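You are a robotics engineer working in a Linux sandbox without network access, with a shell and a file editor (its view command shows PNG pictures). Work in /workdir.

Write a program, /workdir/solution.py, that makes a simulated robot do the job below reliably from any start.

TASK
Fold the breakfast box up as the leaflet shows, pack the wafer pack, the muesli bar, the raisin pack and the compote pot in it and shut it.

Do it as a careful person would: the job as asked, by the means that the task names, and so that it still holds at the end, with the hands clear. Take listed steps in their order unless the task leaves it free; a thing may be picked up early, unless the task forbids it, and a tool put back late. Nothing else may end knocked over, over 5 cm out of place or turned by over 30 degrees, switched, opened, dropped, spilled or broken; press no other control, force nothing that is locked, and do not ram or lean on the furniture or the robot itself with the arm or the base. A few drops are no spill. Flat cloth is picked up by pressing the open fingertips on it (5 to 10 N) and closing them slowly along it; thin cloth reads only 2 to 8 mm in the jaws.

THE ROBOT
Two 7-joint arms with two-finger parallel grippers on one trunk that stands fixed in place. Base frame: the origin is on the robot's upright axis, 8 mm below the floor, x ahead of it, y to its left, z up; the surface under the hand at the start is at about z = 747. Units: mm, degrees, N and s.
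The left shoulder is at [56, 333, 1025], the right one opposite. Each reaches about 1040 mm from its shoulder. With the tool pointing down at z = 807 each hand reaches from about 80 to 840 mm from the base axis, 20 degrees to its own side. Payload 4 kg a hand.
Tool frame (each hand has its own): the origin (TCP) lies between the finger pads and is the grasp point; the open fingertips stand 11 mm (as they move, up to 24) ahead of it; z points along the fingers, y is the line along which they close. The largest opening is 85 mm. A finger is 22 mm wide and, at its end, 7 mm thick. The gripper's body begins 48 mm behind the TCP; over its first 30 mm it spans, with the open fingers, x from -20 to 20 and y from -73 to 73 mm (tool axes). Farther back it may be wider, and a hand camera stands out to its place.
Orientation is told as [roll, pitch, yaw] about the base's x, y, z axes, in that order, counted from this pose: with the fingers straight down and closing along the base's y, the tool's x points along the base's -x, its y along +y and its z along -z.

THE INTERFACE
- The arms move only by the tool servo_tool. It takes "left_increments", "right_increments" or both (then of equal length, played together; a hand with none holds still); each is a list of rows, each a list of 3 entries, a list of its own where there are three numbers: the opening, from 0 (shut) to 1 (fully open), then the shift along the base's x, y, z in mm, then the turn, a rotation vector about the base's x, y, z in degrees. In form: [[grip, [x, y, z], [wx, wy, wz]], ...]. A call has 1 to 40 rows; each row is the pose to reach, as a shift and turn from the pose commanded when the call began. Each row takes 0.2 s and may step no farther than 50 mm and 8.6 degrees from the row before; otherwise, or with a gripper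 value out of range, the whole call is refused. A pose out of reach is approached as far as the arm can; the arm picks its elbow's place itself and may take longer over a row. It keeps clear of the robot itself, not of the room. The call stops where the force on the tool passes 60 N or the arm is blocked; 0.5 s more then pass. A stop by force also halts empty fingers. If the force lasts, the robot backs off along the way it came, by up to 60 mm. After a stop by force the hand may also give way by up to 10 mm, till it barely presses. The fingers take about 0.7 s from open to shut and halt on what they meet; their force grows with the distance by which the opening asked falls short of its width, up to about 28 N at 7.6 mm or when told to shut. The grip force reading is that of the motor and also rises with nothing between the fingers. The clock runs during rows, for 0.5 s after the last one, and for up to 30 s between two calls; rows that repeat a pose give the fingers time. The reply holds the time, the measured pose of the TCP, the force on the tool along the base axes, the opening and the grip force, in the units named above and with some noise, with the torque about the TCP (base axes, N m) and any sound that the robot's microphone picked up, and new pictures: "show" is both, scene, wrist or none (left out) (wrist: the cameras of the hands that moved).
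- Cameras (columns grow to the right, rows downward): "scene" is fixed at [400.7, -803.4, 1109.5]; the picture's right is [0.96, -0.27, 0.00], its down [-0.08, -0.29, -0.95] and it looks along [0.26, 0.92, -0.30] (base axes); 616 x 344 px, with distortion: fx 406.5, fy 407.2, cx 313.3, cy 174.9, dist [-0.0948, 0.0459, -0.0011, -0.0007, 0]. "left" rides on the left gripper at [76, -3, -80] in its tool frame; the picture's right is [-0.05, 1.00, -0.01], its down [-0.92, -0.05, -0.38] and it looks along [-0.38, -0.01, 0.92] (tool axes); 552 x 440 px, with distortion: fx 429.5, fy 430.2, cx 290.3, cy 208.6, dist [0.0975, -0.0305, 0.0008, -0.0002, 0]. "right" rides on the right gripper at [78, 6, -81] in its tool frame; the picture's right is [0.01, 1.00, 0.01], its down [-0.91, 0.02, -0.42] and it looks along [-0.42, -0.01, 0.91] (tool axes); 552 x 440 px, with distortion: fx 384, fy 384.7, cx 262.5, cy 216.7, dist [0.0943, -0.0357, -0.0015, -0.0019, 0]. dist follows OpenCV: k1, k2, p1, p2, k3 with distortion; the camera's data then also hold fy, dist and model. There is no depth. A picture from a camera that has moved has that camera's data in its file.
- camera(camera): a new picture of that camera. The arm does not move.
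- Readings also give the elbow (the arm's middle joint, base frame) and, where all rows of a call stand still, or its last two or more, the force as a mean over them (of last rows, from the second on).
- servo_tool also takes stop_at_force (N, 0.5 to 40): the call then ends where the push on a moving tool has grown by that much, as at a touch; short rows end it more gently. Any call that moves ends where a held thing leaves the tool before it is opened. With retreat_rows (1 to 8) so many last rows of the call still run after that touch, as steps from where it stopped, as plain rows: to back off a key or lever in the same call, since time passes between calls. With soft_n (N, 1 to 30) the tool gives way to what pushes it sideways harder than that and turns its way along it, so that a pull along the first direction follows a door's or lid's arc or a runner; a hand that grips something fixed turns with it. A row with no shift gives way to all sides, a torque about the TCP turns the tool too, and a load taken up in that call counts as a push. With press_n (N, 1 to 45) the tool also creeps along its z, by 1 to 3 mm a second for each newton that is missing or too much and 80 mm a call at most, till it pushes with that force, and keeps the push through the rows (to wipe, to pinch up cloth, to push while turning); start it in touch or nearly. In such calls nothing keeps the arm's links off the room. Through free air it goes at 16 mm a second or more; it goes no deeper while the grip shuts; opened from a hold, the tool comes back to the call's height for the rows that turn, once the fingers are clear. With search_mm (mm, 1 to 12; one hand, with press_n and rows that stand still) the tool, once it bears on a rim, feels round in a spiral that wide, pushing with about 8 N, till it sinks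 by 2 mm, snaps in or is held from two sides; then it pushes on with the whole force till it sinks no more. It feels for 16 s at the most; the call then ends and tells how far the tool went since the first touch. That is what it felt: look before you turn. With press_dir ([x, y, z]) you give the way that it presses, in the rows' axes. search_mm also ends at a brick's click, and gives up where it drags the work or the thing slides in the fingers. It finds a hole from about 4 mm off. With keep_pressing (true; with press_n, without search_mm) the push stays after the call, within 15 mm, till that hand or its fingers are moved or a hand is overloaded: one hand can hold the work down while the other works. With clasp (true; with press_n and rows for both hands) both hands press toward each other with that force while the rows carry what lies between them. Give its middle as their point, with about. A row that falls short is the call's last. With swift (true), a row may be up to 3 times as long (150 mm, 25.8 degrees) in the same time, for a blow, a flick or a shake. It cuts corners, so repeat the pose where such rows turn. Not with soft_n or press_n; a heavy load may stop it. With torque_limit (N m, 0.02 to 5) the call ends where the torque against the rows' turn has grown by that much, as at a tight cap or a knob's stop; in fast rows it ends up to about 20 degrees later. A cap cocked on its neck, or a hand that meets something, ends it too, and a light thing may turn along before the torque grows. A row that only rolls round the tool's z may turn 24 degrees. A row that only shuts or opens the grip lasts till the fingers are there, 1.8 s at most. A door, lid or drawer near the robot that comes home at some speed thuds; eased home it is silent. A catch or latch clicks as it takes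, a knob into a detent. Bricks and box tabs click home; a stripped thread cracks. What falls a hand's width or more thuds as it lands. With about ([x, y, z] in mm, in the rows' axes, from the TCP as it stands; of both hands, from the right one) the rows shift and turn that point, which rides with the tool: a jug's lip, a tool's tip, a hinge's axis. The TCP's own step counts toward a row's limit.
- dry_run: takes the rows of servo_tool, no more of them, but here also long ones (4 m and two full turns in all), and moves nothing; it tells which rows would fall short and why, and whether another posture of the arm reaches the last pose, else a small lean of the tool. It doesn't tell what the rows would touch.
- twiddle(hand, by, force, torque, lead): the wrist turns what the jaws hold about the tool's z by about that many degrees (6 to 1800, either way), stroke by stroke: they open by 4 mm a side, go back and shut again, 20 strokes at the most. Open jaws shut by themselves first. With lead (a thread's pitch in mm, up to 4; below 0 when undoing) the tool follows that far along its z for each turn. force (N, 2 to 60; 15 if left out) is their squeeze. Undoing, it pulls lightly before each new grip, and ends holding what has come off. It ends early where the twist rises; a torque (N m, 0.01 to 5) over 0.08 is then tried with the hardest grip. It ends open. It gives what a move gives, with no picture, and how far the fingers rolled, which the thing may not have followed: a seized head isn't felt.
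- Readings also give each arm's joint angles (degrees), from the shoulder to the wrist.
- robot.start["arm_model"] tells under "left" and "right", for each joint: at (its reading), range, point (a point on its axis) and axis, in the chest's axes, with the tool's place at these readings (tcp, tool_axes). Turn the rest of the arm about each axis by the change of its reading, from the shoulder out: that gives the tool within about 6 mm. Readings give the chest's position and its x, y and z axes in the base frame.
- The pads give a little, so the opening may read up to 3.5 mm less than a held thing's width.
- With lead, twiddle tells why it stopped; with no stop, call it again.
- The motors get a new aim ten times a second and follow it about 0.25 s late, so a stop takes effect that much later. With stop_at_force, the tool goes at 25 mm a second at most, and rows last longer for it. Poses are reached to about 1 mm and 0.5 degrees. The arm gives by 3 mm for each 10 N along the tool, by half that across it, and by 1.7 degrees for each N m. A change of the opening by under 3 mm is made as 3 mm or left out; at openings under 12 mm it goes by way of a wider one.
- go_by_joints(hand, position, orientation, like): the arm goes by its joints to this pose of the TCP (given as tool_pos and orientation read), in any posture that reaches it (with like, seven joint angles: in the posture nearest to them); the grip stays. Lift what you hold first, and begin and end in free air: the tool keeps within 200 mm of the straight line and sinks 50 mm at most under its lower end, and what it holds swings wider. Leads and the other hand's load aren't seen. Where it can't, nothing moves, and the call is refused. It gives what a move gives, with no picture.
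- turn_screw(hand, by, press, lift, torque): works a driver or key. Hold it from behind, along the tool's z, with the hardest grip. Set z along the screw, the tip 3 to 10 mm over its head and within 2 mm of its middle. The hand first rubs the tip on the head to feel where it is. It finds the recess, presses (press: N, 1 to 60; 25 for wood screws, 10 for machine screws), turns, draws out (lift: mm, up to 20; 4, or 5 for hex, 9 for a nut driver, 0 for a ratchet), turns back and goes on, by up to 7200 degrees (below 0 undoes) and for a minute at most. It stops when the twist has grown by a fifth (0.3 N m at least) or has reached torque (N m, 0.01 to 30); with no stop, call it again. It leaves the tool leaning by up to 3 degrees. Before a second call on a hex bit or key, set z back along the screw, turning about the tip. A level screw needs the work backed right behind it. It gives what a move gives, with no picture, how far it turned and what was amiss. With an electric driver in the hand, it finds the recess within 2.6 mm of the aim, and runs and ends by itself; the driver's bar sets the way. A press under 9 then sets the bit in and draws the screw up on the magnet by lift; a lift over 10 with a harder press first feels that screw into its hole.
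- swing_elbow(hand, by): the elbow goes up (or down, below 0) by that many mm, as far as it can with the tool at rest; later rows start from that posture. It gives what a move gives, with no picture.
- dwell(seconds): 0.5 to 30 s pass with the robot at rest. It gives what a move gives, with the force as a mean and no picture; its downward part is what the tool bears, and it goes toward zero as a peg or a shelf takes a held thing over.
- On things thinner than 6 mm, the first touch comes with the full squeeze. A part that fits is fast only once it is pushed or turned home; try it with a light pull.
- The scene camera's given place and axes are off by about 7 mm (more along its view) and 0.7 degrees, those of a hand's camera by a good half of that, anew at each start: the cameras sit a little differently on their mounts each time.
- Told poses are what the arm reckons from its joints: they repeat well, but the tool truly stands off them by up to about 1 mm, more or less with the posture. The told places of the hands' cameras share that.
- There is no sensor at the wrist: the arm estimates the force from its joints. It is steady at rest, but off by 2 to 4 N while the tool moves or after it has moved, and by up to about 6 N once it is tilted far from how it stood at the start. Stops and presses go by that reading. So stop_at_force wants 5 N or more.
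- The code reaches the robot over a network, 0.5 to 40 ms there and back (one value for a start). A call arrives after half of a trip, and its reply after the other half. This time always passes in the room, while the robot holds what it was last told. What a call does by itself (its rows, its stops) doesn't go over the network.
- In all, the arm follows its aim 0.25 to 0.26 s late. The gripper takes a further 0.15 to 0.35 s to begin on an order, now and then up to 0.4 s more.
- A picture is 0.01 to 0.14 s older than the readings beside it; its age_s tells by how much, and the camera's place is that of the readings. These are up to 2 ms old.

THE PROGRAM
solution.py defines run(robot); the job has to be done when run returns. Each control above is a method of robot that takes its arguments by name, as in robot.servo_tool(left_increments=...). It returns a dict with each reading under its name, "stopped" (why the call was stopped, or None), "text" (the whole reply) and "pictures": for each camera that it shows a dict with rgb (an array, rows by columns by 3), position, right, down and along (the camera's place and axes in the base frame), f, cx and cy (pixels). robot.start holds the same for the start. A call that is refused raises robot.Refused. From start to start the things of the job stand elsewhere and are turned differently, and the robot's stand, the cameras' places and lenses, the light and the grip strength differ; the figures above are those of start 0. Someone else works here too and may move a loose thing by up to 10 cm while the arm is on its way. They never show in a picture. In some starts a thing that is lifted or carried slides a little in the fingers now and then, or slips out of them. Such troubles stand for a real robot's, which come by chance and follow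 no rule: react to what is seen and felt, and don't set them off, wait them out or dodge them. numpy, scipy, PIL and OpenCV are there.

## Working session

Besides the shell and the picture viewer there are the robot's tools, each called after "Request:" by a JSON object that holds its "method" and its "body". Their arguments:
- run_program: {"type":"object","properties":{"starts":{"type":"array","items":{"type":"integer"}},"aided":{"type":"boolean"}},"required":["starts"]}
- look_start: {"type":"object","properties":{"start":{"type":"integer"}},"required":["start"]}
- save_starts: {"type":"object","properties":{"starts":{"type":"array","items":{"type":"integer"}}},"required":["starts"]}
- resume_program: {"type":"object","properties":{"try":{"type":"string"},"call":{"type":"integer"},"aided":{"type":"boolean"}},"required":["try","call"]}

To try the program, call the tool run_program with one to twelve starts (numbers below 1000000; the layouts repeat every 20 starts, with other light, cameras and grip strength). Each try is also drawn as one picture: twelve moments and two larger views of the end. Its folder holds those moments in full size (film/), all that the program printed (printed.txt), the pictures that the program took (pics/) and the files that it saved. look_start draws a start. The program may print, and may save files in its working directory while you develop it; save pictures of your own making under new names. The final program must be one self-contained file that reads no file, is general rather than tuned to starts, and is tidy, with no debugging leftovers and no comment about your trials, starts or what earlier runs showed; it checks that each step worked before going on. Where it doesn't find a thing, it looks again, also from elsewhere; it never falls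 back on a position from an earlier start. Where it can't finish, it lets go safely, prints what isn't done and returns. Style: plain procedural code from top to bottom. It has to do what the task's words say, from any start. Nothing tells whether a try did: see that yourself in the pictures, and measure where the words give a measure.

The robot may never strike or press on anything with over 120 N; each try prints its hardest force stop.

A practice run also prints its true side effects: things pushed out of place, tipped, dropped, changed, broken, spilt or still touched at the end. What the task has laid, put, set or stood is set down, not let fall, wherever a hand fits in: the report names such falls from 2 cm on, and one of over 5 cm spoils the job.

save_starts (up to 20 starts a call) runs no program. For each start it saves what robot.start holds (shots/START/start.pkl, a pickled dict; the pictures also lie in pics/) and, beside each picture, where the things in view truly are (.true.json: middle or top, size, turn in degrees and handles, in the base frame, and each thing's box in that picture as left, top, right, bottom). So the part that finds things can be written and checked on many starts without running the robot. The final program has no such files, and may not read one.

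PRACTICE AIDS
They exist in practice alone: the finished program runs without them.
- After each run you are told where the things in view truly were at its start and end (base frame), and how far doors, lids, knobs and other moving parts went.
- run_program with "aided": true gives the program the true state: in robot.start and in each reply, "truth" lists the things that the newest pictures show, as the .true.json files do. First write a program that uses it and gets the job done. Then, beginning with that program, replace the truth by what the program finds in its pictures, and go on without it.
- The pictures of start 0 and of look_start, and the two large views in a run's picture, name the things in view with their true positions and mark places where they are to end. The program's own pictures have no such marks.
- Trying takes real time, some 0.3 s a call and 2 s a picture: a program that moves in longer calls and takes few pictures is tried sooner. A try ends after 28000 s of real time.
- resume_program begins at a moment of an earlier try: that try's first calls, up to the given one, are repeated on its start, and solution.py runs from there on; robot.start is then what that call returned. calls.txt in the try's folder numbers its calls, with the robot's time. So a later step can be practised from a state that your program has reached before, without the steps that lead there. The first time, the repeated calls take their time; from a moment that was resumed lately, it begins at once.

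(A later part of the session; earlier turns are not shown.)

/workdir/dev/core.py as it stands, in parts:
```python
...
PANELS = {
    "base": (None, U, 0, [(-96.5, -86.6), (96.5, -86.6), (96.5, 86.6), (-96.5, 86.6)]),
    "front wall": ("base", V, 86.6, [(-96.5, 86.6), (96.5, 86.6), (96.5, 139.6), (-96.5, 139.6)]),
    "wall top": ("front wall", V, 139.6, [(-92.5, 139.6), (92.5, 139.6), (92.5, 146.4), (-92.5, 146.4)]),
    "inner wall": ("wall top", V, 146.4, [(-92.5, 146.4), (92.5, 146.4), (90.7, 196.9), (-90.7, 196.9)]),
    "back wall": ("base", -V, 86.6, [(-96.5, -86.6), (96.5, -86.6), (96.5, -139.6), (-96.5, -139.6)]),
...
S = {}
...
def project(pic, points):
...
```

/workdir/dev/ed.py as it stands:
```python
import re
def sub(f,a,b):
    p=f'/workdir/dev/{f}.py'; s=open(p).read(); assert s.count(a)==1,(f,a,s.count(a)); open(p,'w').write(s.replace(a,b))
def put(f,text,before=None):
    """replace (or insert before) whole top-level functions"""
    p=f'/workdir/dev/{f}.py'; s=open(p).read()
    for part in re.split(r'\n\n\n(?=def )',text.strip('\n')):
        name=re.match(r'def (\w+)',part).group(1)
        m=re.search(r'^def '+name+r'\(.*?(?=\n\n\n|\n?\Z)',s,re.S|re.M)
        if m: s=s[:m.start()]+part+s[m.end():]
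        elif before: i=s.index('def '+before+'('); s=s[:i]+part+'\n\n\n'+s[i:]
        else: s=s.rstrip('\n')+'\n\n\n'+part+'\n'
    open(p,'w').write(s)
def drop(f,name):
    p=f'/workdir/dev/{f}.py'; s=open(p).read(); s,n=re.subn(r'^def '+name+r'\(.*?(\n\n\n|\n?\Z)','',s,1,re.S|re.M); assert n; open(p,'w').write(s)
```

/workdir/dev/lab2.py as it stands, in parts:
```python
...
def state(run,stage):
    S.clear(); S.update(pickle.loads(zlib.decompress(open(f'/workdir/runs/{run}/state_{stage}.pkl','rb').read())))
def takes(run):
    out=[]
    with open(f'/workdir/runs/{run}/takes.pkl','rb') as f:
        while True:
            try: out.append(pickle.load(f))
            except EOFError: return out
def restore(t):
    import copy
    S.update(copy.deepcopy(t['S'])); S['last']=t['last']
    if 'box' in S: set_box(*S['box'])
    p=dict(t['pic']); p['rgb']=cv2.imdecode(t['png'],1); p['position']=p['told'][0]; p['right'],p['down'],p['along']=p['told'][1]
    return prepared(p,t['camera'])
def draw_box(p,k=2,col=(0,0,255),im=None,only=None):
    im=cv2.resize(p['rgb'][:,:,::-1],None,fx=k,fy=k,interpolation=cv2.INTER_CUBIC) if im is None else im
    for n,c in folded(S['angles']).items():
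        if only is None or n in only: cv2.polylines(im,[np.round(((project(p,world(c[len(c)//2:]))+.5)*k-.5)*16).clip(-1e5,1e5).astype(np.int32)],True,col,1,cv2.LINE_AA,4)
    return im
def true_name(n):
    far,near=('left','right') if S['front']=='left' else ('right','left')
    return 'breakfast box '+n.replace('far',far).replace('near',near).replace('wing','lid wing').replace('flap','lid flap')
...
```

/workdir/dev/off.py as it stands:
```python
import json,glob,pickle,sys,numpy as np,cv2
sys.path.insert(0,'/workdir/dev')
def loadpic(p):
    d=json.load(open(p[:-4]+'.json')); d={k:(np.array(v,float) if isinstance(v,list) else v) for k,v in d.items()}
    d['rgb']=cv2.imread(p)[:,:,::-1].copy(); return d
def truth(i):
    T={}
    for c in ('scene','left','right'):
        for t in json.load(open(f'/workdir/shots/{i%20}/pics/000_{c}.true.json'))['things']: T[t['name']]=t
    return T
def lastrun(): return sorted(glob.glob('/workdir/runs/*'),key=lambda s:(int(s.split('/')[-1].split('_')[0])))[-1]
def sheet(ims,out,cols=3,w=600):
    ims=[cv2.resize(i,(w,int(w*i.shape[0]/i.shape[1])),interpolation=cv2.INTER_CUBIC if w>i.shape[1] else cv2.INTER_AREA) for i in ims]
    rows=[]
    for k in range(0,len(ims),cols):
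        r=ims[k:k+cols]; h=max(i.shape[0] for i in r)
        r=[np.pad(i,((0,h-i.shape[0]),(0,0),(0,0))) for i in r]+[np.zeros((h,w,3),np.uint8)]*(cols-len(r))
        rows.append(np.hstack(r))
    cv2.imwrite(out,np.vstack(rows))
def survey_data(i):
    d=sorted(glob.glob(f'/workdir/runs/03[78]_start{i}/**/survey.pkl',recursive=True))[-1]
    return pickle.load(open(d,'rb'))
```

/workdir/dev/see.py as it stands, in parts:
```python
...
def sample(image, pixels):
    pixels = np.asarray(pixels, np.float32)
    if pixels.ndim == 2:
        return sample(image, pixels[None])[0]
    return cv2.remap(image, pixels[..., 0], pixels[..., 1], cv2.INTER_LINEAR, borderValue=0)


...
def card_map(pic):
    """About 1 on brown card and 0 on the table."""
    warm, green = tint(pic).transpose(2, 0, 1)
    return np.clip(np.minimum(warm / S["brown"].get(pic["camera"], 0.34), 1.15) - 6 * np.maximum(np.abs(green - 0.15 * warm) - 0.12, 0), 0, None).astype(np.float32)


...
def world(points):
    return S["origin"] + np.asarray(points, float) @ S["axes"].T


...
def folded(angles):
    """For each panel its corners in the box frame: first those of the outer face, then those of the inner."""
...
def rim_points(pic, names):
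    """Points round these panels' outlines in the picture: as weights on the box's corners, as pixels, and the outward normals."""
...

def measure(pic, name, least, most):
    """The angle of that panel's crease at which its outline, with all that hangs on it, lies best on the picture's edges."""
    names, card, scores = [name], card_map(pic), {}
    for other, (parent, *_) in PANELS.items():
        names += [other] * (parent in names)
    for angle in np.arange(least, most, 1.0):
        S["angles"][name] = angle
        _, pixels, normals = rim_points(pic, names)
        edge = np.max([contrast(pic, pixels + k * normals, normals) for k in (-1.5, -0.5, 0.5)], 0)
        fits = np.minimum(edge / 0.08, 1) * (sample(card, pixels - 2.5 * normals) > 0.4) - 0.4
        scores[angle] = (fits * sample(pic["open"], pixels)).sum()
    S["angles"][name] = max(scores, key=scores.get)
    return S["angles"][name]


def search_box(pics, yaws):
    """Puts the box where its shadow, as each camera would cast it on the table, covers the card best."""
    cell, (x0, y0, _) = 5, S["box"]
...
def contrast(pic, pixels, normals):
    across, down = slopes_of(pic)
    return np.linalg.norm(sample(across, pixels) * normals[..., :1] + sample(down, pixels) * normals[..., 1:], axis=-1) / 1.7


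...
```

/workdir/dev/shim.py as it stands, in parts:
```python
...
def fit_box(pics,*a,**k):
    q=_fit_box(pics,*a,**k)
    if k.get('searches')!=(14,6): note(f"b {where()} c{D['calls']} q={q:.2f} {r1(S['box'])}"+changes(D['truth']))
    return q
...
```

```bash
cd /workdir && WD=220 ./G '^!!|^XX|^!h' 052 | head -50; ./G 'squeeze' 052_start15 | head -40; ls runs/052_start15; cat start0/pics/000_scene.json | head -5
```

```text
# 052_start11
!! feel_table:3<survey:25 stopped in row 13 (left hand): the force on the tool changed by as much as was asked; the commanded pose now lies on the row's line, as far along as the tool got
!! feel_table:3<survey:25 stopped in row 14 (right hand): the force on the tool changed by as much as was asked; the commanded pose now lies on the row's line, as far along as the tool got
!h squeeze:6<pick_up:19 stopped in row 3 (left hand): the held thing left the tool; the commanded pose is now the measured one
!h crease:14<fold_sides_and_ears:2 stopped in row 12 (left hand): the held thing left the tool; the commanded pose is now the measured one
!h crease:14<fold_sides_and_ears:5 stopped in row 11 (right hand): the held thing left the tool; the commanded pose is now the measured one
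!! roll_front_wall:27<fold_front_wall:3 heard: click, click
!h crease:14<fold_wings_and_flap:3 stopped in row 3 (right hand): the held thing left the tool; the commanded pose is now the measured one
!h crease:17<fold_wings_and_flap:3 stopped in row 4 (right hand): the held thing left the tool; the commanded pose is now the measured one
!h crease:17<fold_wings_and_flap:3 stopped in row 3 (right hand): the held thing left the tool; the commanded pose is now the measured one
!h crease:14<fold_wings_and_flap:5 stopped in row 3 (right hand): the held thing left the tool; the commanded pose is now the measured one
!h crease:14<fold_wings_and_flap:5 stopped in row 11 (right hand): the held thing left the tool; the commanded pose is now the measured one
!h shut_lid:20 stopped in row 4 (right hand): the held thing left the tool; the commanded pose is now the measured one
# 052_start15
!! survey:14 left hand out of reach, approached as far as the arm can: row 10 (row 10: joint 4 at its end (1 is at the shoulder); short by 7.0 mm and 8.0 degrees)
!! feel_table:3<survey:25 stopped in row 15 (left hand): the force on the tool changed by as much as was asked; the commanded pose now lies on the row's line, as far along as the tool got
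!! feel_table:3<survey:25 stopped in row 15 (right hand): the force on the tool changed by as much as was asked; the commanded pose now lies on the row's line, as far along as the tool got
!! stand_back:1<survey:26 right hand out of reach, approached as far as the arm can: row 5 (row 5: joint 4 at its end (1 is at the shoulder); short by 11.0 mm and 0.0 degrees)
!h pick_up:21<park:3 stopped in row 2 (left hand): the held thing left the tool; the commanded pose is now the measured one
!! pick_up:21<park:3 stopped in row 2 (left hand): the held thing left the tool; the commanded pose is now the measured one
!h squeeze:6<pick_up:19 stopped in row 3 (left hand): the held thing left the tool; the commanded pose is now the measured one
!h crease:14<fold_sides_and_ears:2 stopped in row 4 (left hand): the held thing left the tool; the commanded pose is now the measured one
!h crease:14<fold_sides_and_ears:5 stopped in row 11 (right hand): the held thing left the tool; the commanded pose is now the measured one
!h roll_front_wall:21<fold_front_wall:3 stopped in row 3 (left hand): the held thing left the tool; the commanded pose is now the measured one
!! roll_front_wall:27<fold_front_wall:3 heard: click, click
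!h crease:14<fold_wings_and_flap:3 stopped in row 3 (right hand): the held thing left the tool; the commanded pose is now the measured one
!h crease:14<fold_wings_and_flap:3 stopped in row 6 (right hand): the held thing left the tool; the commanded pose is now the measured one
!h crease:14<fold_wings_and_flap:5 stopped in row 11 (right hand): the held thing left the tool; the commanded pose is now the measured one
!h crease:14<fold_wings_and_flap:5 stopped in row 11 (right hand): the held thing left the tool; the commanded pose is now the measured one
!! raise_lid:21 right hand out of reach, approached as far as the arm can: row 2 (row 2: joint 6 at its end (1 is at the shoulder); short by 20.0 mm and 0.0 degrees)
XX raise_lid RuntimeError("the lid wouldn't stay up")
# 052_start16
!! feel_table:3<survey:25 stopped in row 15 (left hand): the force on the tool changed by as much as was asked; the commanded pose now lies on the row's line, as far along as the tool got
!! feel_table:3<survey:25 stopped in row 14 (right hand): the force on the tool changed by as much as was asked; the commanded pose now lies on the row's line, as far along as the tool got
!h set_down:4<park:12 stopped in row 5 (left hand): the held thing left the tool; the commanded pose is now the measured one
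!! set_down:4<park:12 stopped in row 5 (left hand): the held thing left the tool; the commanded pose is now the measured one
!h crease:14<fold_sides_and_ears:2 stopped in row 11 (right hand): the held thing left the tool; the commanded pose is now the measured one
!h crease:14<fold_sides_and_ears:5 stopped in row 4 (left hand): the held thing left the tool; the commanded pose is now the measured one
!! roll_front_wall:27<fold_front_wall:3 heard: click, click
!h crease:17<fold_wings_and_flap:3 stopped in row 6 (left hand): the held thing left the tool; the commanded pose is now the measured one
!h crease:14<fold_wings_and_flap:5 stopped in row 3 (left hand): the held thing left the tool; the commanded pose is now the measured one
!h crease:14<fold_wings_and_flap:5 stopped in row 10 (left hand): the held thing left the tool; the commanded pose is now the measured one
!h crease:14<fold_wings_and_flap:5 stopped in row 8 (left hand): the held thing left the tool; the commanded pose is now the measured one
!h shut_lid:20 stopped in row 3 (left hand): the held thing left the tool; the commanded pose is now the measured one
# 052_start15
m squeeze:5<pick_up:19 c41 t=95 l[-260.4, 61.7, 6.8] F[1, 1, 2] o51.1 g0
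m squeeze:6<pick_up:19 c42 t=97 l[-260.4, 61.6, 6.2] F[2, 0, 2] o47.5 g0
m squeeze:5<pick_up:19 c47 t=102 l[-260.4, 61.7, 7.0] F[2, 0, 2] o51.5 g0
m squeeze:6<pick_up:19 c48 t=104 l[-260.4, 61.7, 6.3] F[2, 0, 2] o47.5 g0
m squeeze:5<pick_up:19 c53 t=109 l[-260.4, 61.7, 7.0] F[2, 0, 2] o51.5 g0
m squeeze:6<pick_up:19 c54 t=111 l[-260.4, 61.7, 6.1] F[2, 0, 2] o46.4 g0
m squeeze:5<pick_up:19 c59 t=116 l[-260.4, 61.7, 6.8] F[2, 0, 2] o50.4 g0
m squeeze:6<pick_up:19 c60 t=118 l[-260.4, 61.7, 6.1] F[2, 0, 2] o46.4 g0
m squeeze:5<pick_up:19 c65 t=123 l[-260.4, 61.7, 6.8] F[2, 0, 2] o50.4 g0
m squeeze:6<pick_up:19 c66 t=125 l[-260.4, 61.7, 6.1] F[2, 0, 2] o46.4 g0
m squeeze:5<pick_up:19 c71 t=130 l[-260.4, 61.8, 6.9] F[2, 0, 2] o50.4 g0
m squeeze:6<pick_up:19 c72 t=131 l[-260.4, 61.8, 6.2] F[2, 0, 2] o46.1 g1
m squeeze:5<pick_up:19 c95 t=162 l[-174.9, 132.4, 6.6] F[0, -1, 4] o41.0 g0
m squeeze:6<pick_up:19 c96 t=164 l[-174.9, 132.4, 6.0] F[0, -1, 4] o36.0 g0
m squeeze:5<pick_up:19 c101 t=169 l[-174.9, 132.4, 6.5] F[0, -1, 4] o40.0 g0
m squeeze:6<pick_up:19 c102 t=170 l[-174.9, 132.4, 5.9] F[0, -1, 4] o35.3 g0
m squeeze:5<pick_up:19 c107 t=176 l[-174.9, 132.4, 6.4] F[0, -1, 3] o39.2 g0
m squeeze:6<pick_up:19 c108 t=178 l[-174.8, 132.5, 5.9] F[0, -1, 4] o35.3 g0
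m squeeze:5<pick_up:19 c113 t=183 l[-174.9, 132.5, 6.4] F[0, -1, 4] o39.2 g0
m squeeze:6<pick_up:19 c114 t=184 l[-174.9, 132.5, 6.0] F[0, -1, 4] o34.9 g1
m squeeze:5<pick_up:19 c119 t=190 l[-174.9, 132.5, 6.4] F[0, -1, 3] o38.5 g0
m squeeze:6<pick_up:19 c120 t=191 l[-175.0, 132.5, 6.0] F[0, -1, 4] o34.6 g1
m squeeze:5<pick_up:19 c125 t=196 l[-175.0, 132.5, 6.2] F[0, -1, 4] o37.1 g0
m squeeze:6<pick_up:19 c126 t=199 l[-175.0, 132.5, 6.9] F[0, -1, 4] o41.8 g2
m squeeze:5<pick_up:19 c144 t=231 l[-176.3, 133.6, 6.5] F[1, -1, 1] o41.0 g0
m squeeze:6<pick_up:19 c145 t=233 l[-176.2, 133.6, 6.0] F[1, -1, 2] o36.4 g0
m squeeze:5<pick_up:19 c150 t=238 l[-176.3, 133.6, 6.4] F[1, -1, 1] o40.0 g0
m squeeze:6<pick_up:19 c151 t=240 l[-176.3, 133.6, 6.0] F[1, 0, 1] o36.4 g0
m squeeze:5<pick_up:19 c156 t=245 l[-176.3, 133.6, 6.4] F[1, 0, 1] o40.0 g0
m squeeze:6<pick_up:19 c157 t=246 l[-176.2, 133.6, 5.8] F[1, -1, 1] o35.3 g0
m squeeze:5<pick_up:19 c162 t=252 l[-176.3, 133.6, 6.3] F[1, 0, 2] o39.2 g0
m squeeze:6<pick_up:19 c163 t=253 l[-176.3, 133.6, 5.8] F[1, 0, 1] o34.9 g1
m squeeze:5<pick_up:19 c168 t=259 l[-176.3, 133.6, 6.2] F[1, -1, 2] o38.5 g0
m squeeze:6<pick_up:19 c169 t=260 l[-176.3, 133.6, 5.8] F[1, 0, 1] o34.9 g0
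m squeeze:5<pick_up:19 c174 t=266 l[-176.3, 133.6, 6.1] F[1, -1, 1] o37.4 g0
!h squeeze:6<pick_up:19 stopped in row 3 (left hand): the held thing left the tool; the commanded pose is now the measured one
m squeeze:6<pick_up:19 c176 t=269 l[-176.3, 133.6, 6.0] F[1, -1, 1] o34.6 g2
m squeeze:5<pick_up:19 c181 t=274 l[-176.3, 133.6, 6.2] F[1, 0, 2] o37.1 g0
m squeeze:6<pick_up:19 c182 t=276 l[-176.4, 133.5, 6.1] F[1, 0, 2] o33.8 g3
calls.txt
film
film.png
log.txt
pics
printed.txt
solution.py
state_fold_front_wall.pkl
state_fold_sides_and_ears.pkl
state_fold_wings_and_flap.pkl
state_make_room.pkl
state_slide_blank.pkl
state_survey.pkl
takes.pkl
{"position": [400.7, -803.4, 1109.5], "right": [0.963, -0.2694, 0.0], "down": [-0.0808, -0.2889, -0.9539], "along": [0.257, 0.9187, -0.3], "f": 406.5, "cx": 313.3, "cy": 174.9, "fy": 407.2, "dist": [-0.0948, 0.0459, -0.0011, -0.0007, 0], "model": "radial", "age_s": 0.108}
```

```bash
cd /workdir && WD=200 ./G 'raise_lid' 052 | head -80
```

```text
# 052_start11
m hold:5<raise_lid:9 c334 t=590 l[-0.1, -0.1, 10.7] F[2, 0, 2] o0.0 g23
m hold:8<raise_lid:9 c335 t=592 l[0.2, -0.5, 2.2] F[2, -1, 30] o0.0 g23
m hold:9<raise_lid:9 c336 t=593 l[0.2, -0.5, 2.2] F[2, -1, 30] o0.0 g23
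m raise_lid:11 c339 t=599 r[1.9, -372.1, 87.0] F[1, 0, 0] o34.0 g0
m raise_lid:12 c340 t=601 r[1.5, -315.6, 17.5] F[0, -1, -1] o34.0 g0
m raise_lid:13 c341 t=602 r[2.2, -315.4, 16.5] F[3, 0, 0] o3.0 g24
m raise_lid:19 c342 t=609 r[1.3, -118.5, 231.5] F[3, -2, 2] o3.0 g24
m raise_lid:20 c343 t=610 r[0.9, -118.0, 229.8] F[0, 0, 1] o30.0 g0
m raise_lid:21 c344 t=615 r[1.3, -339.9, 29.6] F[1, 0, -2] o0.0 g22
m raise_lid:22 c345 t=618 r[1.1, -172.3, 122.4] F[1, -1, -3] o0.0 g22
m raise_lid:23 c346 t=621 r[0.8, -147.8, 73.3] F[0, -1, -2] o80.3 g0
m raise_lid:24 c347 t=623 r[0.5, -75.5, 76.2] F[-1, -7, -1] o81.8 g3
m raise_lid:26 c349 t=632 r[0.5, -254.0, 56.5] F[-1, 1, -3] o40.3 g0
m raise_lid:27 c350 t=634 r[1.1, -340.6, 250.2] F[0, -1, -1] o85.1 g0
m look_at_box:14<raise_lid:30 c355 t=641 l[20.6, 46.3, 291.5] F[-1, 0, 1] o85.1 g0
b look_at_box:16<raise_lid:30 c356 q=0.90 [430.9, 92.5, 359.6] box[1.1, -0.5, 0.1] 0.4
a raise_lid:30 c356 back wall 38 true 0.0
== raise_lid c357 t=642
# 052_start15
m hold:5<raise_lid:9 c449 t=764 l[0.7, 0.4, 12.4] F[3, 0, -1] o0.0 g16
m hold:8<raise_lid:9 c450 t=765 l[0.3, 0.3, 2.3] F[3, -1, 31] o0.0 g16
m hold:9<raise_lid:9 c451 t=766 l[0.3, 0.3, 2.3] F[3, -1, 31] o0.0 g16
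m raise_lid:11 c454 t=771 r[0.4, -361.4, 93.7] F[0, 2, 0] o33.5 g0
m raise_lid:12 c455 t=773 r[1.2, -314.9, 18.4] F[0, 1, -1] o33.5 g0
m raise_lid:13 c456 t=775 r[1.1, -313.4, 17.3] F[1, 1, 0] o2.9 g15
m raise_lid:19 c457 t=781 r[-1.0, -115.9, 230.6] F[1, -1, 3] o3.2 g15
m raise_lid:20 c458 t=783 r[-0.0, -115.9, 228.5] F[0, 1, 0] o29.9 g0
m raise_lid:21 c459 t=785 r[-0.1, -104.7, 250.7] F[2, 2, 0] o29.9 g0
!! raise_lid:21 right hand out of reach, approached as far as the arm can: row 2 (row 2: joint 6 at its end (1 is at the shoulder); short by 20.0 mm and 0.0 degrees)
m raise_lid:22 c460 t=791 r[-0.0, -171.9, 123.4] F[-1, 0, -1] o0.0 g16
m raise_lid:23 c461 t=793 r[0.5, -147.5, 74.2] F[-1, 1, -1] o80.3 g0
m raise_lid:24 c462 t=796 r[-1.9, -71.3, 78.2] F[-1, 1, -2] o80.3 g0
m raise_lid:26 c464 t=804 r[0.3, -253.9, 57.4] F[-2, 2, 0] o39.6 g0
m raise_lid:27 c465 t=807 r[-0.4, -340.4, 250.7] F[0, 2, -1] o85.3 g0
m look_at_box:14<raise_lid:30 c470 t=813 l[61.5, 42.3, 284.4] F[2, 0, 0] o85.3 g0
b look_at_box:16<raise_lid:30 c471 q=0.81 [545.2, 101.1, 359.3] box[-0.2, -0.1, -0.6] -0.3
a raise_lid:30 c471 back wall 4 true 0.0
XX raise_lid RuntimeError("the lid wouldn't stay up")
# 052_start16
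m hold:5<raise_lid:9 c460 t=772 r[-0.3, -0.2, 10.4] F[-4, -1, 0] o0.0 g21
m hold:8<raise_lid:9 c461 t=774 r[0.2, 0.5, 2.5] F[-2, 0, 35] o0.0 g20
m hold:9<raise_lid:9 c462 t=775 r[0.1, 0.4, 2.6] F[1, 0, 29] o0.0 g21
m raise_lid:11 c466 t=780 l[-0.5, -374.2, 85.7] F[-2, 0, 1] o33.8 g0
m raise_lid:12 c467 t=782 l[-0.7, -317.1, 19.0] F[-2, 0, 1] o34.6 g0
m raise_lid:13 c468 t=783 l[0.1, -316.2, 17.5] F[-2, 0, 2] o2.7 g21
m raise_lid:19 c469 t=789 l[-1.3, -119.6, 232.9] F[-1, -2, 3] o3.0 g22
m raise_lid:20 c470 t=791 l[0.2, -119.3, 231.5] F[1, -1, 0] o30.0 g0
m raise_lid:21 c471 t=797 l[-0.4, -340.9, 30.5] F[0, 0, 2] o0.0 g21
m raise_lid:22 c472 t=801 l[-0.5, -173.3, 123.4] F[-2, -1, 2] o0.0 g20
m raise_lid:23 c473 t=804 l[-0.4, -148.1, 74.6] F[-2, -2, 1] o79.4 g0
m raise_lid:24 c474 t=806 l[-0.6, -75.1, 77.6] F[-3, -4, 2] o80.9 g2
m raise_lid:26 c476 t=814 l[0.1, -254.6, 58.4] F[-1, 1, 3] o40.3 g0
m raise_lid:27 c477 t=817 l[-0.3, -340.9, 251.2] F[-2, -1, 0] o85.1 g0
m look_at_box:14<raise_lid:30 c482 t=823 r[19.6, 71.6, 284.6] F[-4, 1, 0] o85.1 g0
b look_at_box:16<raise_lid:30 c483 q=0.92 [468.5, -103.6, 182.5] box[0.5, 0.4, -0.2] -0.5
a raise_lid:30 c483 back wall 39 true 0.0
== raise_lid c484 t=825
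```

```bash
cd /workdir && sed -n 118,134p runs/052_start15/calls.txt | cut -c1-260; grep -n "c1[23][0-9] " runs/052_start15/log.txt | cut -c1-170; ./G 'squeeze' 052_start11 | grep -B4 -A3 "o53.3"
```

```text
118 188.5 s dwell
119 190.0 s servo_tool
120 191.3 s servo_tool
121 192.3 s dwell
122 193.4 s dwell
123 194.4 s dwell
124 195.4 s dwell
125 196.4 s servo_tool
126 198.7 s servo_tool
127 199.7 s dwell
128 200.7 s dwell
129 201.8 s dwell
130 202.8 s dwell
131 204.2 s servo_tool
132 205.8 s servo_tool
133 207.3 s servo_tool
134 214.3 s servo_tool
71:m squeeze:6<pick_up:19 c120 t=191 l[-175.0, 132.5, 6.0] F[0, -1, 4] o34.6 g1
72:m squeeze:5<pick_up:19 c125 t=196 l[-175.0, 132.5, 6.2] F[0, -1, 4] o37.1 g0
73:m squeeze:6<pick_up:19 c126 t=199 l[-175.0, 132.5, 6.9] F[0, -1, 4] o41.8 g2
75:m pick_up:21<park:3 c131 t=204 l[-174.7, 132.9, 18.1] F[1, 1, 0] o38.5 g2
77:m release:2<pick_up:24 c132 t=206 l[-174.8, 132.9, 19.4] F[1, 1, 0] o47.5 g0
78:m release:4<pick_up:24 c133 t=207 l[-174.8, 132.9, 89.4] F[1, 2, -1] o47.5 g0
79:m stand_back:1<find_food:2 c134 t=214 l[-422.1, 69.7, 288.9] F[4, 2, 1] o85.3 g0 r[329.0, -547.5, 289.1] F[0, 1, 0] o85.3 g0
80:m close_up:5<find_food:7 c135 t=216 l[-199.8, 82.0, 277.9] F[1, -1, 1] o85.3 g0
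81:m close_up:5<find_food:7 c137 t=219 l[-181.1, 16.9, 258.5] F[2, 0, 0] o85.3 g0
82:f spot_food:2<close_up:6 c138 muesli q=0.93 [666, 337, 220, 112, 34] uv[-175.5, 134.5] err [-0.0, 0.8] w-0.9
83:f spot_food:2<close_up:6 c138 muesli q=0.93 [666, 337, 220, 112, 34] uv[-175.5, 134.5] err [-0.0, 0.8] w-0.9
84:m stand_back:1<close_up:7 c139 t=224 l[-421.1, 69.4, 289.6] F[0, 0, 1] o85.3 g0
# 052_start11
m squeeze:5<pick_up:19 c41 t=94 l[-79.8, 455.6, 6.9] F[1, -2, 0] o54.4 g0
m squeeze:6<pick_up:19 c42 t=95 l[-80.1, 455.8, 6.4] F[1, -3, 0] o49.2 g0
m squeeze:5<pick_up:19 c47 t=100 l[-80.1, 455.8, 7.2] F[1, -3, 0] o53.3 g0
m squeeze:6<pick_up:19 c48 t=102 l[-80.1, 455.8, 6.4] F[1, -3, 0] o49.2 g0
m squeeze:5<pick_up:19 c53 t=107 l[-80.1, 455.8, 7.2] F[1, -3, 0] o53.3 g0
m squeeze:6<pick_up:19 c54 t=109 l[-80.1, 455.8, 6.3] F[1, -3, 0] o48.5 g0
m squeeze:5<pick_up:19 c59 t=114 l[-80.1, 455.8, 7.2] F[1, -3, 0] o53.3 g0
m squeeze:6<pick_up:19 c60 t=115 l[-80.1, 455.8, 6.3] F[1, -3, 0] o48.5 g0
m squeeze:5<pick_up:19 c65 t=121 l[-80.1, 455.8, 7.0] F[1, -3, 0] o52.5 g0
m squeeze:6<pick_up:19 c66 t=122 l[-80.1, 455.8, 6.3] F[1, -3, 0] o48.5 g0
--
m squeeze:5<pick_up:19 c144 t=213 l[113.3, 383.6, 6.2] F[2, -2, 1] o31.8 g0
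m squeeze:6<pick_up:19 c145 t=214 l[113.3, 383.6, 6.1] F[2, -2, 1] o29.2 g4
m squeeze:5<pick_up:19 c365 t=653 l[-68.1, 392.0, 6.9] F[2, -2, 0] o54.0 g0
m squeeze:6<pick_up:19 c366 t=655 l[-68.1, 392.0, 6.0] F[2, -2, 0] o49.2 g0
m squeeze:5<pick_up:19 c371 t=660 l[-68.1, 392.0, 6.8] F[2, -2, 0] o53.3 g0
m squeeze:6<pick_up:19 c372 t=661 l[-68.1, 392.0, 6.0] F[2, -2, 0] o49.2 g0
m squeeze:5<pick_up:19 c377 t=667 l[-68.1, 392.0, 6.8] F[2, -2, 0] o53.3 g0
m squeeze:6<pick_up:19 c378 t=668 l[-68.1, 392.0, 6.0] F[2, -2, 0] o49.2 g0
m squeeze:5<pick_up:19 c383 t=674 l[-68.1, 392.0, 6.8] F[2, -2, 0] o53.3 g0
m squeeze:6<pick_up:19 c384 t=675 l[-68.1, 392.0, 5.9] F[2, -2, 0] o48.5 g0
m squeeze:5<pick_up:19 c389 t=680 l[-68.1, 392.0, 6.6] F[2, -2, 0] o52.2 g0
m squeeze:6<pick_up:19 c390 t=682 l[-68.1, 392.0, 5.9] F[2, -2, 0] o48.5 g0
--
m squeeze:6<pick_up:19 c502 t=835 r[93.8, -514.0, 5.6] F[0, 0, -1] o54.0 g0
m squeeze:5<pick_up:19 c507 t=841 r[93.8, -514.0, 6.5] F[0, 0, -1] o58.1 g0
m squeeze:6<pick_up:19 c508 t=842 r[93.8, -514.0, 5.6] F[0, 0, -1] o54.0 g0
m squeeze:5<pick_up:19 c513 t=847 r[93.8, -514.0, 6.5] F[0, 0, -1] o58.1 g0
m squeeze:6<pick_up:19 c514 t=848 r[93.8, -514.0, 5.5] F[0, 0, -1] o53.3 g0
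m squeeze:5<pick_up:19 c519 t=854 r[93.8, -514.0, 6.3] F[0, 0, -1] o57.4 g0
m squeeze:6<pick_up:19 c520 t=855 r[93.8, -514.0, 5.5] F[0, 0, -1] o53.3 g0
m squeeze:5<pick_up:19 c525 t=860 r[93.8, -514.0, 6.3] F[0, 0, -1] o57.4 g0
m squeeze:6<pick_up:19 c526 t=862 r[93.8, -514.0, 5.3] F[0, 0, -1] o52.2 g0
m squeeze:5<pick_up:19 c531 t=868 r[93.8, -514.0, 6.0] F[0, 0, -1] o55.9 g0
--
m squeeze:6<pick_up:19 c538 t=875 r[93.8, -514.0, 5.3] F[0, 0, -1] o51.4 g2
m squeeze:5<pick_up:19 c543 t=881 r[93.8, -514.0, 6.0] F[0, 0, -1] o55.1 g0
m squeeze:6<pick_up:19 c544 t=882 r[93.8, -514.0, 5.5] F[0, 0, -1] o51.4 g2
m squeeze:5<pick_up:19 c549 t=888 r[93.8, -514.0, 6.0] F[0, 0, -1] o54.0 g0
m squeeze:6<pick_up:19 c550 t=890 r[94.0, -514.1, 5.8] F[0, 0, -1] o53.3 g0
m squeeze:5<pick_up:19 c579 t=934 r[6.3, -571.6, 7.3] F[0, 0, 0] o45.1 g0
m squeeze:6<pick_up:19 c580 t=936 r[6.3, -571.6, 6.7] F[0, 0, 0] o41.1 g0
m squeeze:5<pick_up:19 c585 t=941 r[6.3, -571.6, 7.3] F[0, 0, 0] o45.1 g0
```

```bash
cd /workdir && cat dev/t_meas.py dev/lab2.py; ./G '^a ' 052
```

```text
import sys; sys.path.insert(0,'/workdir/dev')
from lab2 import *
import re
RANGE={'side':(0,125),'ear':(-30,120),'wall':(0,70),'flap':(0,125),'wing':(0,125)}
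for run in sys.argv[1:]:
    state(run,'survey'); want={int(m[0]):m[1] for m in re.findall(r'^a \S+ c(\d+) ([a-z ]+) ',open(f'runs/{run}/log.txt').read(),re.M)}
    s=run+':'
    for t in takes(run):
        if 'look_at_box' not in t['where'] or not any(t['S']['angles'].values()): continue
        p=restore(t); b=t['truth']['breakfast box']; name=want.get(t['call'])
        if np.linalg.norm(in_box(b['centre'])[:2])>12: continue
        t0=time.time()
        if name: a0=measure(p,name,*RANGE[name.split()[-1]])
        q=fit_box([p]); e=in_box(b['centre'])
        s+=f"\n {t['call']} q{q:.2f} {e[0]:.1f} {e[1]:.1f} {(b['yaw']-S['box'][2])%360-180:.1f}" if name or q<.75 or abs(e[:2]).max()>1.8 else ' .'
        if name: s+=f" {name} {a0:.0f}/{S['angles'][name]:.0f}/{measure(p,name,*RANGE[name.split()[-1]]):.0f} true {t['truth'][true_name(name)]['now']}"
    print(s)
import sys,time,zlib,types; sys.path.insert(0,'/workdir/dev')
from off import *
for f in ('core','see','j1','j2'): exec(compile(open(f'/workdir/dev/{f}.py').read(),f'/workdir/dev/{f}.py','exec'))
def state(run,stage):
    S.clear(); S.update(pickle.loads(zlib.decompress(open(f'/workdir/runs/{run}/state_{stage}.pkl','rb').read())))
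def takes(run):
    out=[]
    with open(f'/workdir/runs/{run}/takes.pkl','rb') as f:
        while True:
            try: out.append(pickle.load(f))
            except EOFError: return out
def restore(t):
    import copy
    S.update(copy.deepcopy(t['S'])); S['last']=t['last']
    if 'box' in S: set_box(*S['box'])
    p=dict(t['pic']); p['rgb']=cv2.imdecode(t['png'],1); p['position']=p['told'][0]; p['right'],p['down'],p['along']=p['told'][1]
    return prepared(p,t['camera'])
def draw_box(p,k=2,col=(0,0,255),im=None,only=None):
    im=cv2.resize(p['rgb'][:,:,::-1],None,fx=k,fy=k,interpolation=cv2.INTER_CUBIC) if im is None else im
    for n,c in folded(S['angles']).items():
        if only is None or n in only: cv2.polylines(im,[np.round(((project(p,world(c[len(c)//2:]))+.5)*k-.5)*16).clip(-1e5,1e5).astype(np.int32)],True,col,1,cv2.LINE_AA,4)
    return im
def true_name(n):
    far,near=('left','right') if S['front']=='left' else ('right','left')
    return 'breakfast box '+n.replace('far',far).replace('near',near).replace('wing','lid wing').replace('flap','lid flap')
def map_image():
    im=np.dstack([S['top']*150+S['inside']*40]*3).astype(np.uint8)
    if 'busy' in S: im[S['busy'],2]+=60
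    for c in folded({}).values(): cv2.polylines(im,[to_map(world(c)).astype(np.int32)],True,(0,90,160),1)
    for n,p in S['food'].items(): cv2.fillConvexPoly(im,cv2.convexHull(to_map(food_corners(n,p)).astype(np.int32)),(255,0,0))
    for h in HANDS: cv2.circle(im,tuple(map(int,to_map(shoulder(h)))),330,(0,160,0),1)
    return im[::-1,::-1].copy()
def show(pairs,cols=2,w=640,fit=True):
    ims=[]
    for run,call in pairs:
        state(run,'survey'); t=[t for t in takes(run) if t['call']==call][0]; p=restore(t)
        if fit: print(run,call,round(fit_box([p]),2),{k:round(v) for k,v in S['angles'].items()})
        im=draw_box(p); m=outline_matches(p,3)
        for q in m[1]: cv2.circle(im,tuple(map(int,q*2+.5)),2,(0,255,0),-1)
        im[cv2.resize(p['open'],None,fx=2,fy=2)<.5]//=2; ims.append(im)
    sheet(ims,'/workdir/tmp/a.png',cols,w)
# 052_start11
a crease:19<fold_sides_and_ears:2 c190 far side 85 true 85.2
a crease:19<fold_sides_and_ears:5 c210 near side 87 true 85.7
a fold_ear:18<fold_sides_and_ears:8 c224 far back ear 83 true 83.2
a fold_ear:18<fold_sides_and_ears:9 c230 near back ear 84 true 83.8
a fold_ear:18<fold_sides_and_ears:12 c245 near front ear 81 true 82.4
a fold_ear:18<fold_sides_and_ears:13 c251 far front ear 82 true 82.7
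a raise_front_wall:8<fold_front_wall:2 c264 front wall 24 true 0.0
a crease:19<fold_wings_and_flap:3 c308 flap 51 true 53.3
a crease:19<fold_wings_and_flap:5 c318 far wing 93 true 98.2
a crease:19<fold_wings_and_flap:5 c328 near wing 99 true 97.0
a raise_lid:30 c356 back wall 38 true 0.0
# 052_start15
a crease:19<fold_sides_and_ears:2 c305 far side 84 true 83.4
a crease:19<fold_sides_and_ears:5 c324 near side 85 true 86.1
a fold_ear:18<fold_sides_and_ears:8 c337 far back ear 82 true 83.7
a fold_ear:18<fold_sides_and_ears:9 c343 near back ear 81 true 82.2
a fold_ear:18<fold_sides_and_ears:12 c359 near front ear 81 true 82.0
a fold_ear:18<fold_sides_and_ears:13 c365 far front ear 82 true 83.2
a raise_front_wall:8<fold_front_wall:2 c378 front wall 23 true 0.0
a crease:19<fold_wings_and_flap:3 c422 flap 55 true 57.9
a crease:19<fold_wings_and_flap:5 c432 far wing 96 true 99.6
a crease:19<fold_wings_and_flap:5 c442 near wing 99 true 98.0
a raise_lid:30 c471 back wall 4 true 0.0
# 052_start16
a crease:19<fold_sides_and_ears:2 c300 far side 85 true 85.0
a crease:19<fold_sides_and_ears:5 c319 near side 85 true 84.1
a fold_ear:18<fold_sides_and_ears:8 c333 far back ear 79 true 81.7
a fold_ear:18<fold_sides_and_ears:9 c339 near back ear 83 true 84.2
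a fold_ear:18<fold_sides_and_ears:12 c355 near front ear 82 true 82.3
a fold_ear:18<fold_sides_and_ears:13 c361 far front ear 82 true 83.3
a raise_front_wall:8<fold_front_wall:2 c374 front wall 23 true 0.0
a crease:19<fold_wings_and_flap:3 c417 flap 49 true 53.1
a crease:19<fold_wings_and_flap:5 c428 far wing 86 true 99.7
a crease:19<fold_wings_and_flap:5 c435 far wing 99 true 102.9
a crease:19<fold_wings_and_flap:5 c444 near wing 0 true 0.7
a crease:19<fold_wings_and_flap:5 c454 near wing 99 true 97.1
a raise_lid:30 c483 back wall 39 true 0.0
```

```bash
cd /workdir && cat > tmp/v.py <<'E'
import sys; sys.path.insert(0,'/workdir/dev')
from lab2 import *
ims=[]
for run,call in (('052_start16',428),('052_start11',318)):
    state(run,'survey'); t=[t for t in takes(run) if t['call']==call][0]; p=restore(t)
    S['angles']['far wing']=t['truth'][true_name('far wing')]['now']; S['locked']=list(PANELS); fit_box([p])
    c=project(p,world(folded(S['angles'])['far wing'])); lo=np.maximum(c.min(0)-30,0).astype(int); hi=(c.max(0)+30).astype(int)
    raw=cv2.resize(p['rgb'][:,:,::-1],None,fx=3,fy=3,interpolation=cv2.INTER_CUBIC); im=draw_box(p,3,only=['far wing'])
    ims+=[x[lo[1]*3:hi[1]*3,lo[0]*3:hi[0]*3] for x in (raw,im)]
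h=max(i.shape[0]*600//i.shape[1] for i in ims)
cv2.imwrite('tmp/a.png',np.vstack([np.hstack([cv2.resize(i,(600,h)) for i in ims[k:k+2]]) for k in (0,2)]))
E
python3 tmp/v.py
```

```text
(no output)
```

View /workdir/tmp/a.png

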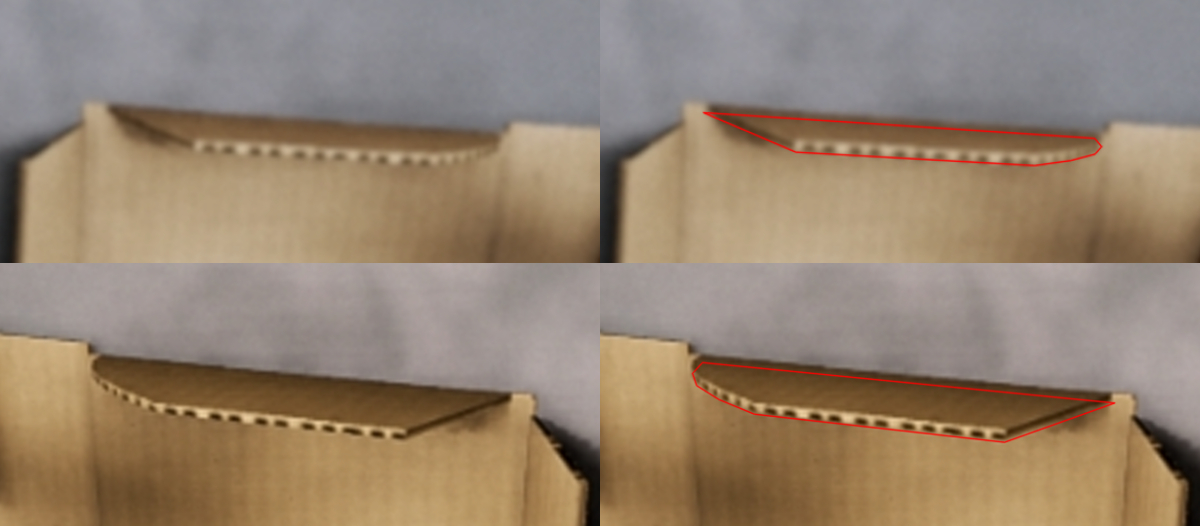

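```bash
cd /workdir && cat > tmp/e.py <<'E'
import sys; sys.path.insert(0,'/workdir/dev')
from ed import *
sub('see','''        edge = np.max([contrast(pic, pixels + k * normals, normals) for k in (-1.5, -0.5, 0.5)], 0)
''','''        flutes = 2 * contrast(pic, pixels - 2 * normals, normals[:, ::-1] * [1, -1])
        edge = flutes + np.max([contrast(pic, pixels + k * normals, normals) for k in (-1.5, -0.5, 0.5)], 0)
''')
E
python3 dev/t_meas.py 052_start11 052_start15 052_start16 | grep -E "wing|flap|wall" | cut -c1-70 > tmp/before.txt; python3 tmp/e.py; python3 dev/t_meas.py 052_start11 052_start15 052_start16 > tmp/after_all.txt; grep -E "wing|flap|wall" tmp/after_all.txt | cut -c1-70 | paste tmp/before.txt - | column -t -s$'\t'; grep -E "side|ear " tmp/after_all.txt | grep -v wing | awk '{print $(NF>0?1:1), $0}' | grep -oE "[0-9-]+/[0-9-]+/[0-9-]+ true [0-9.]+" | tr '\n' ';'
```

```text
85/85/91 true 85.2;124/124/124 true 85.7;82/81/82 true 83.2;83/83/82 true 83.8;86/86/80 true 82.4;81/82/80 true 82.7;86/84/83 true 83.4;85/85/84 true 86.1;83/83/82 true 83.7;80/80/81 true 82.2;79/79/79 true 82.0;81/81/83 true 83.2;85/85/84 true 85.0;85/85/121 true 84.1;79/79/81 true 81.7;83/83/80 true 84.2;82/82/82 true 82.3;85/84/83 true 83.3;bash: column: command not found
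```

```bash
cd /workdir && grep -E "wing|flap|wall" tmp/after_all.txt | grep -oE "[0-9-]+/[0-9-]+/[0-9-]+ " | paste tmp/before.txt - | cut -c1-90
```

```text
 264 q0.91 0.4 0.5 0.1 front wall 25/24/23 true 0.0 . . . .	24/24/23 
 308 q0.96 1.1 0.5 0.2 flap 53/51/53 true 53.3	55/51/53 
 318 q0.97 1.5 -0.0 0.2 far wing 97/98/93 true 98.2	97/98/92 
 328 q0.97 1.3 -0.4 0.2 near wing 98/99/98 true 97.0	97/99/97 
 356 q0.89 1.1 -0.5 0.4 back wall 40/39/38 true 0.0 . . . . . . . . . 	40/39/38 
 378 q0.63 -1.2 -0.7 -0.0 front wall 26/23/23 true 0.0 .	25/23/23 
 422 q0.70 -0.8 -0.3 -0.2 flap 59/55/59 true 57.9	62/55/63 
 432 q0.81 -1.1 -0.1 -0.0 far wing 89/89/96 true 99.6	89/89/101 
 442 q0.95 -1.7 -1.0 0.0 near wing 100/99/116 true 98.0 .	99/99/116 
 471 q0.79 -0.2 -0.1 -0.3 back wall 4/4/4 true 0.0	4/4/4 
 374 q0.90 -0.1 0.2 -0.2 front wall 25/24/23 true 0.0 . . . .	24/24/23 
 417 q0.97 0.5 0.9 -0.2 flap 57/49/58 true 53.1	57/49/58 
 428 q0.98 0.5 0.1 -0.4 far wing 96/96/86 true 99.7	98/98/87 
 435 q0.99 0.6 0.3 -0.4 far wing 99/99/99 true 102.9	86/88/86 
 444 q0.98 0.3 0.4 -0.4 near wing 5/0/5 true 0.7	5/0/6 
 454 q0.97 0.3 -0.6 -0.4 near wing 117/99/99 true 97.1 . . .	117/99/95 
 483 q0.92 0.5 0.5 -0.5 back wall 38/39/39 true 0.0 . . . . . . . . . 	39/39/39 
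```

```bash
cd /workdir && cat > tmp/v.py <<'E'
import sys; sys.path.insert(0,'/workdir/dev')
from lab2 import *
for run,call,name in (('052_start16',428,'far wing'),('052_start16',435,'far wing'),('052_start15',432,'far wing'),('052_start16',454,'near wing')):
    state(run,'survey'); t=[t for t in takes(run) if t['call']==call][0]; p=restore(t)
    S['angles'][name]=t['truth'][true_name(name)]['now']; print(run,call,S['angles'][name]); S['locked']=list(PANELS); fit_box([p]); card=card_map(p); s=''
    for a in range(80,120,3):
        S['angles'][name]=a
        _,px,n=rim_points(p,[name]); e=np.max([contrast(p,px+k*n,n) for k in (-1.5,-.5,.5)],0); c=sample(card,px-2.5*n)>.4
        s+=f" {a}:{len(px)},{np.minimum(e/.08,1).sum():.0f},{c.sum()}"
    print(s)
E
python3 tmp/v.py
```

```text
052_start16 428 99.7
 80:67,43,36 83:67,50,45 86:67,63,67 89:67,50,67 92:67,61,67 95:67,63,67 98:67,58,67 101:67,54,67 104:67,50,67 107:67,47,67 110:67,44,67 113:67,42,67 116:67,40,67 119:67,40,67
052_start16 435 102.9
 80:67,42,36 83:67,47,44 86:67,61,67 89:67,50,67 92:67,48,67 95:67,55,67 98:67,62,67 101:67,58,67 104:67,53,67 107:67,51,67 110:67,46,67 113:67,44,67 116:67,42,67 119:67,41,67
052_start15 432 99.6
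 80:67,33,34 83:67,36,38 86:67,52,53 89:70,58,70 92:67,58,67 95:67,63,67 98:67,60,67 101:67,59,67 104:67,56,67 107:67,52,67 110:67,45,67 113:67,43,67 116:67,42,67 119:67,40,67
052_start16 454 97.1
 80:67,39,36 83:67,41,37 86:67,43,39 89:67,46,42 92:67,57,48 95:67,65,67 98:67,67,67 101:67,67,67 104:67,66,67 107:67,58,67 110:67,55,67 113:67,54,67 116:67,67,67 119:67,67,67
```

```bash
cd /workdir && cat > tmp/e.py <<'E'
import sys; sys.path.insert(0,'/workdir/dev')
from ed import *
put('see','''
def measure(pic, name, least, most):
    """The angle of that panel's crease at which its outline, with all that hangs on it, lies best on the picture's edges
    and on the dashes that the flutes make along a cut."""
    names, card, scores = [name], card_map(pic), {}
    for other, (parent, *_) in PANELS.items():
        names += [other] * (parent in names)
    for angle in np.arange(least, most, 1.0):
        S["angles"][name] = angle
        _, pixels, normals = rim_points(pic, names)
        edge = np.max([contrast(pic, pixels + k * normals, normals) for k in (-1.5, -0.5, 0.5)], 0)
        flutes = contrast(pic, pixels - 2 * normals, normals[:, ::-1] * [1, -1])
        fits = (np.minimum(edge / 0.08, 1) + np.minimum(flutes / 0.04, 1)) * (sample(card, pixels - 2.5 * normals) > 0.4) - 0.5
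        scores[angle] = (fits * sample(pic["open"], pixels)).sum()
    S["angles"][name] = max(scores, key=scores.get)
    return S["angles"][name]
''')
E
python3 tmp/e.py; python3 dev/t_meas.py 052_start11 052_start15 052_start16 > tmp/after_all.txt; grep -oE "[a-z]+ [a-z]* ?[0-9-]+/[0-9-]+/[0-9-]+ true [0-9.]+" tmp/after_all.txt | tr '\n' ';'
```

```text
far side 86/85/85 true 85.2;near side 86/87/85 true 85.7;back ear 82/81/82 true 83.2;back ear 84/84/85 true 83.8;front ear 85/85/85 true 82.4;front ear 81/82/81 true 82.7;front wall 25/24/23 true 0.0;flap 52/51/52 true 53.3;far wing 99/100/97 true 98.2;near wing 99/99/99 true 97.0;back wall 41/39/40 true 0.0;far side 85/84/84 true 83.4;near side 88/85/86 true 86.1;back ear 83/83/86 true 83.7;back ear 82/82/82 true 82.2;front ear 86/86/85 true 82.0;front ear 85/85/84 true 83.2;front wall 26/23/23 true 0.0;flap 56/54/56 true 57.9;far wing 100/100/99 true 99.6;near wing 101/99/99 true 98.0;back wall 4/4/4 true 0.0;far side 86/85/85 true 85.0;near side 86/86/85 true 84.1;back ear 80/79/81 true 81.7;back ear 86/86/83 true 84.2;front ear 84/84/85 true 82.3;front ear 85/84/85 true 83.3;front wall 24/24/23 true 0.0;flap 50/49/51 true 53.1;far wing 99/99/100 true 99.7;far wing 103/103/103 true 102.9;near wing 5/0/6 true 0.7;near wing 98/99/98 true 97.1;back wall 39/39/39 true 0.0;
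```

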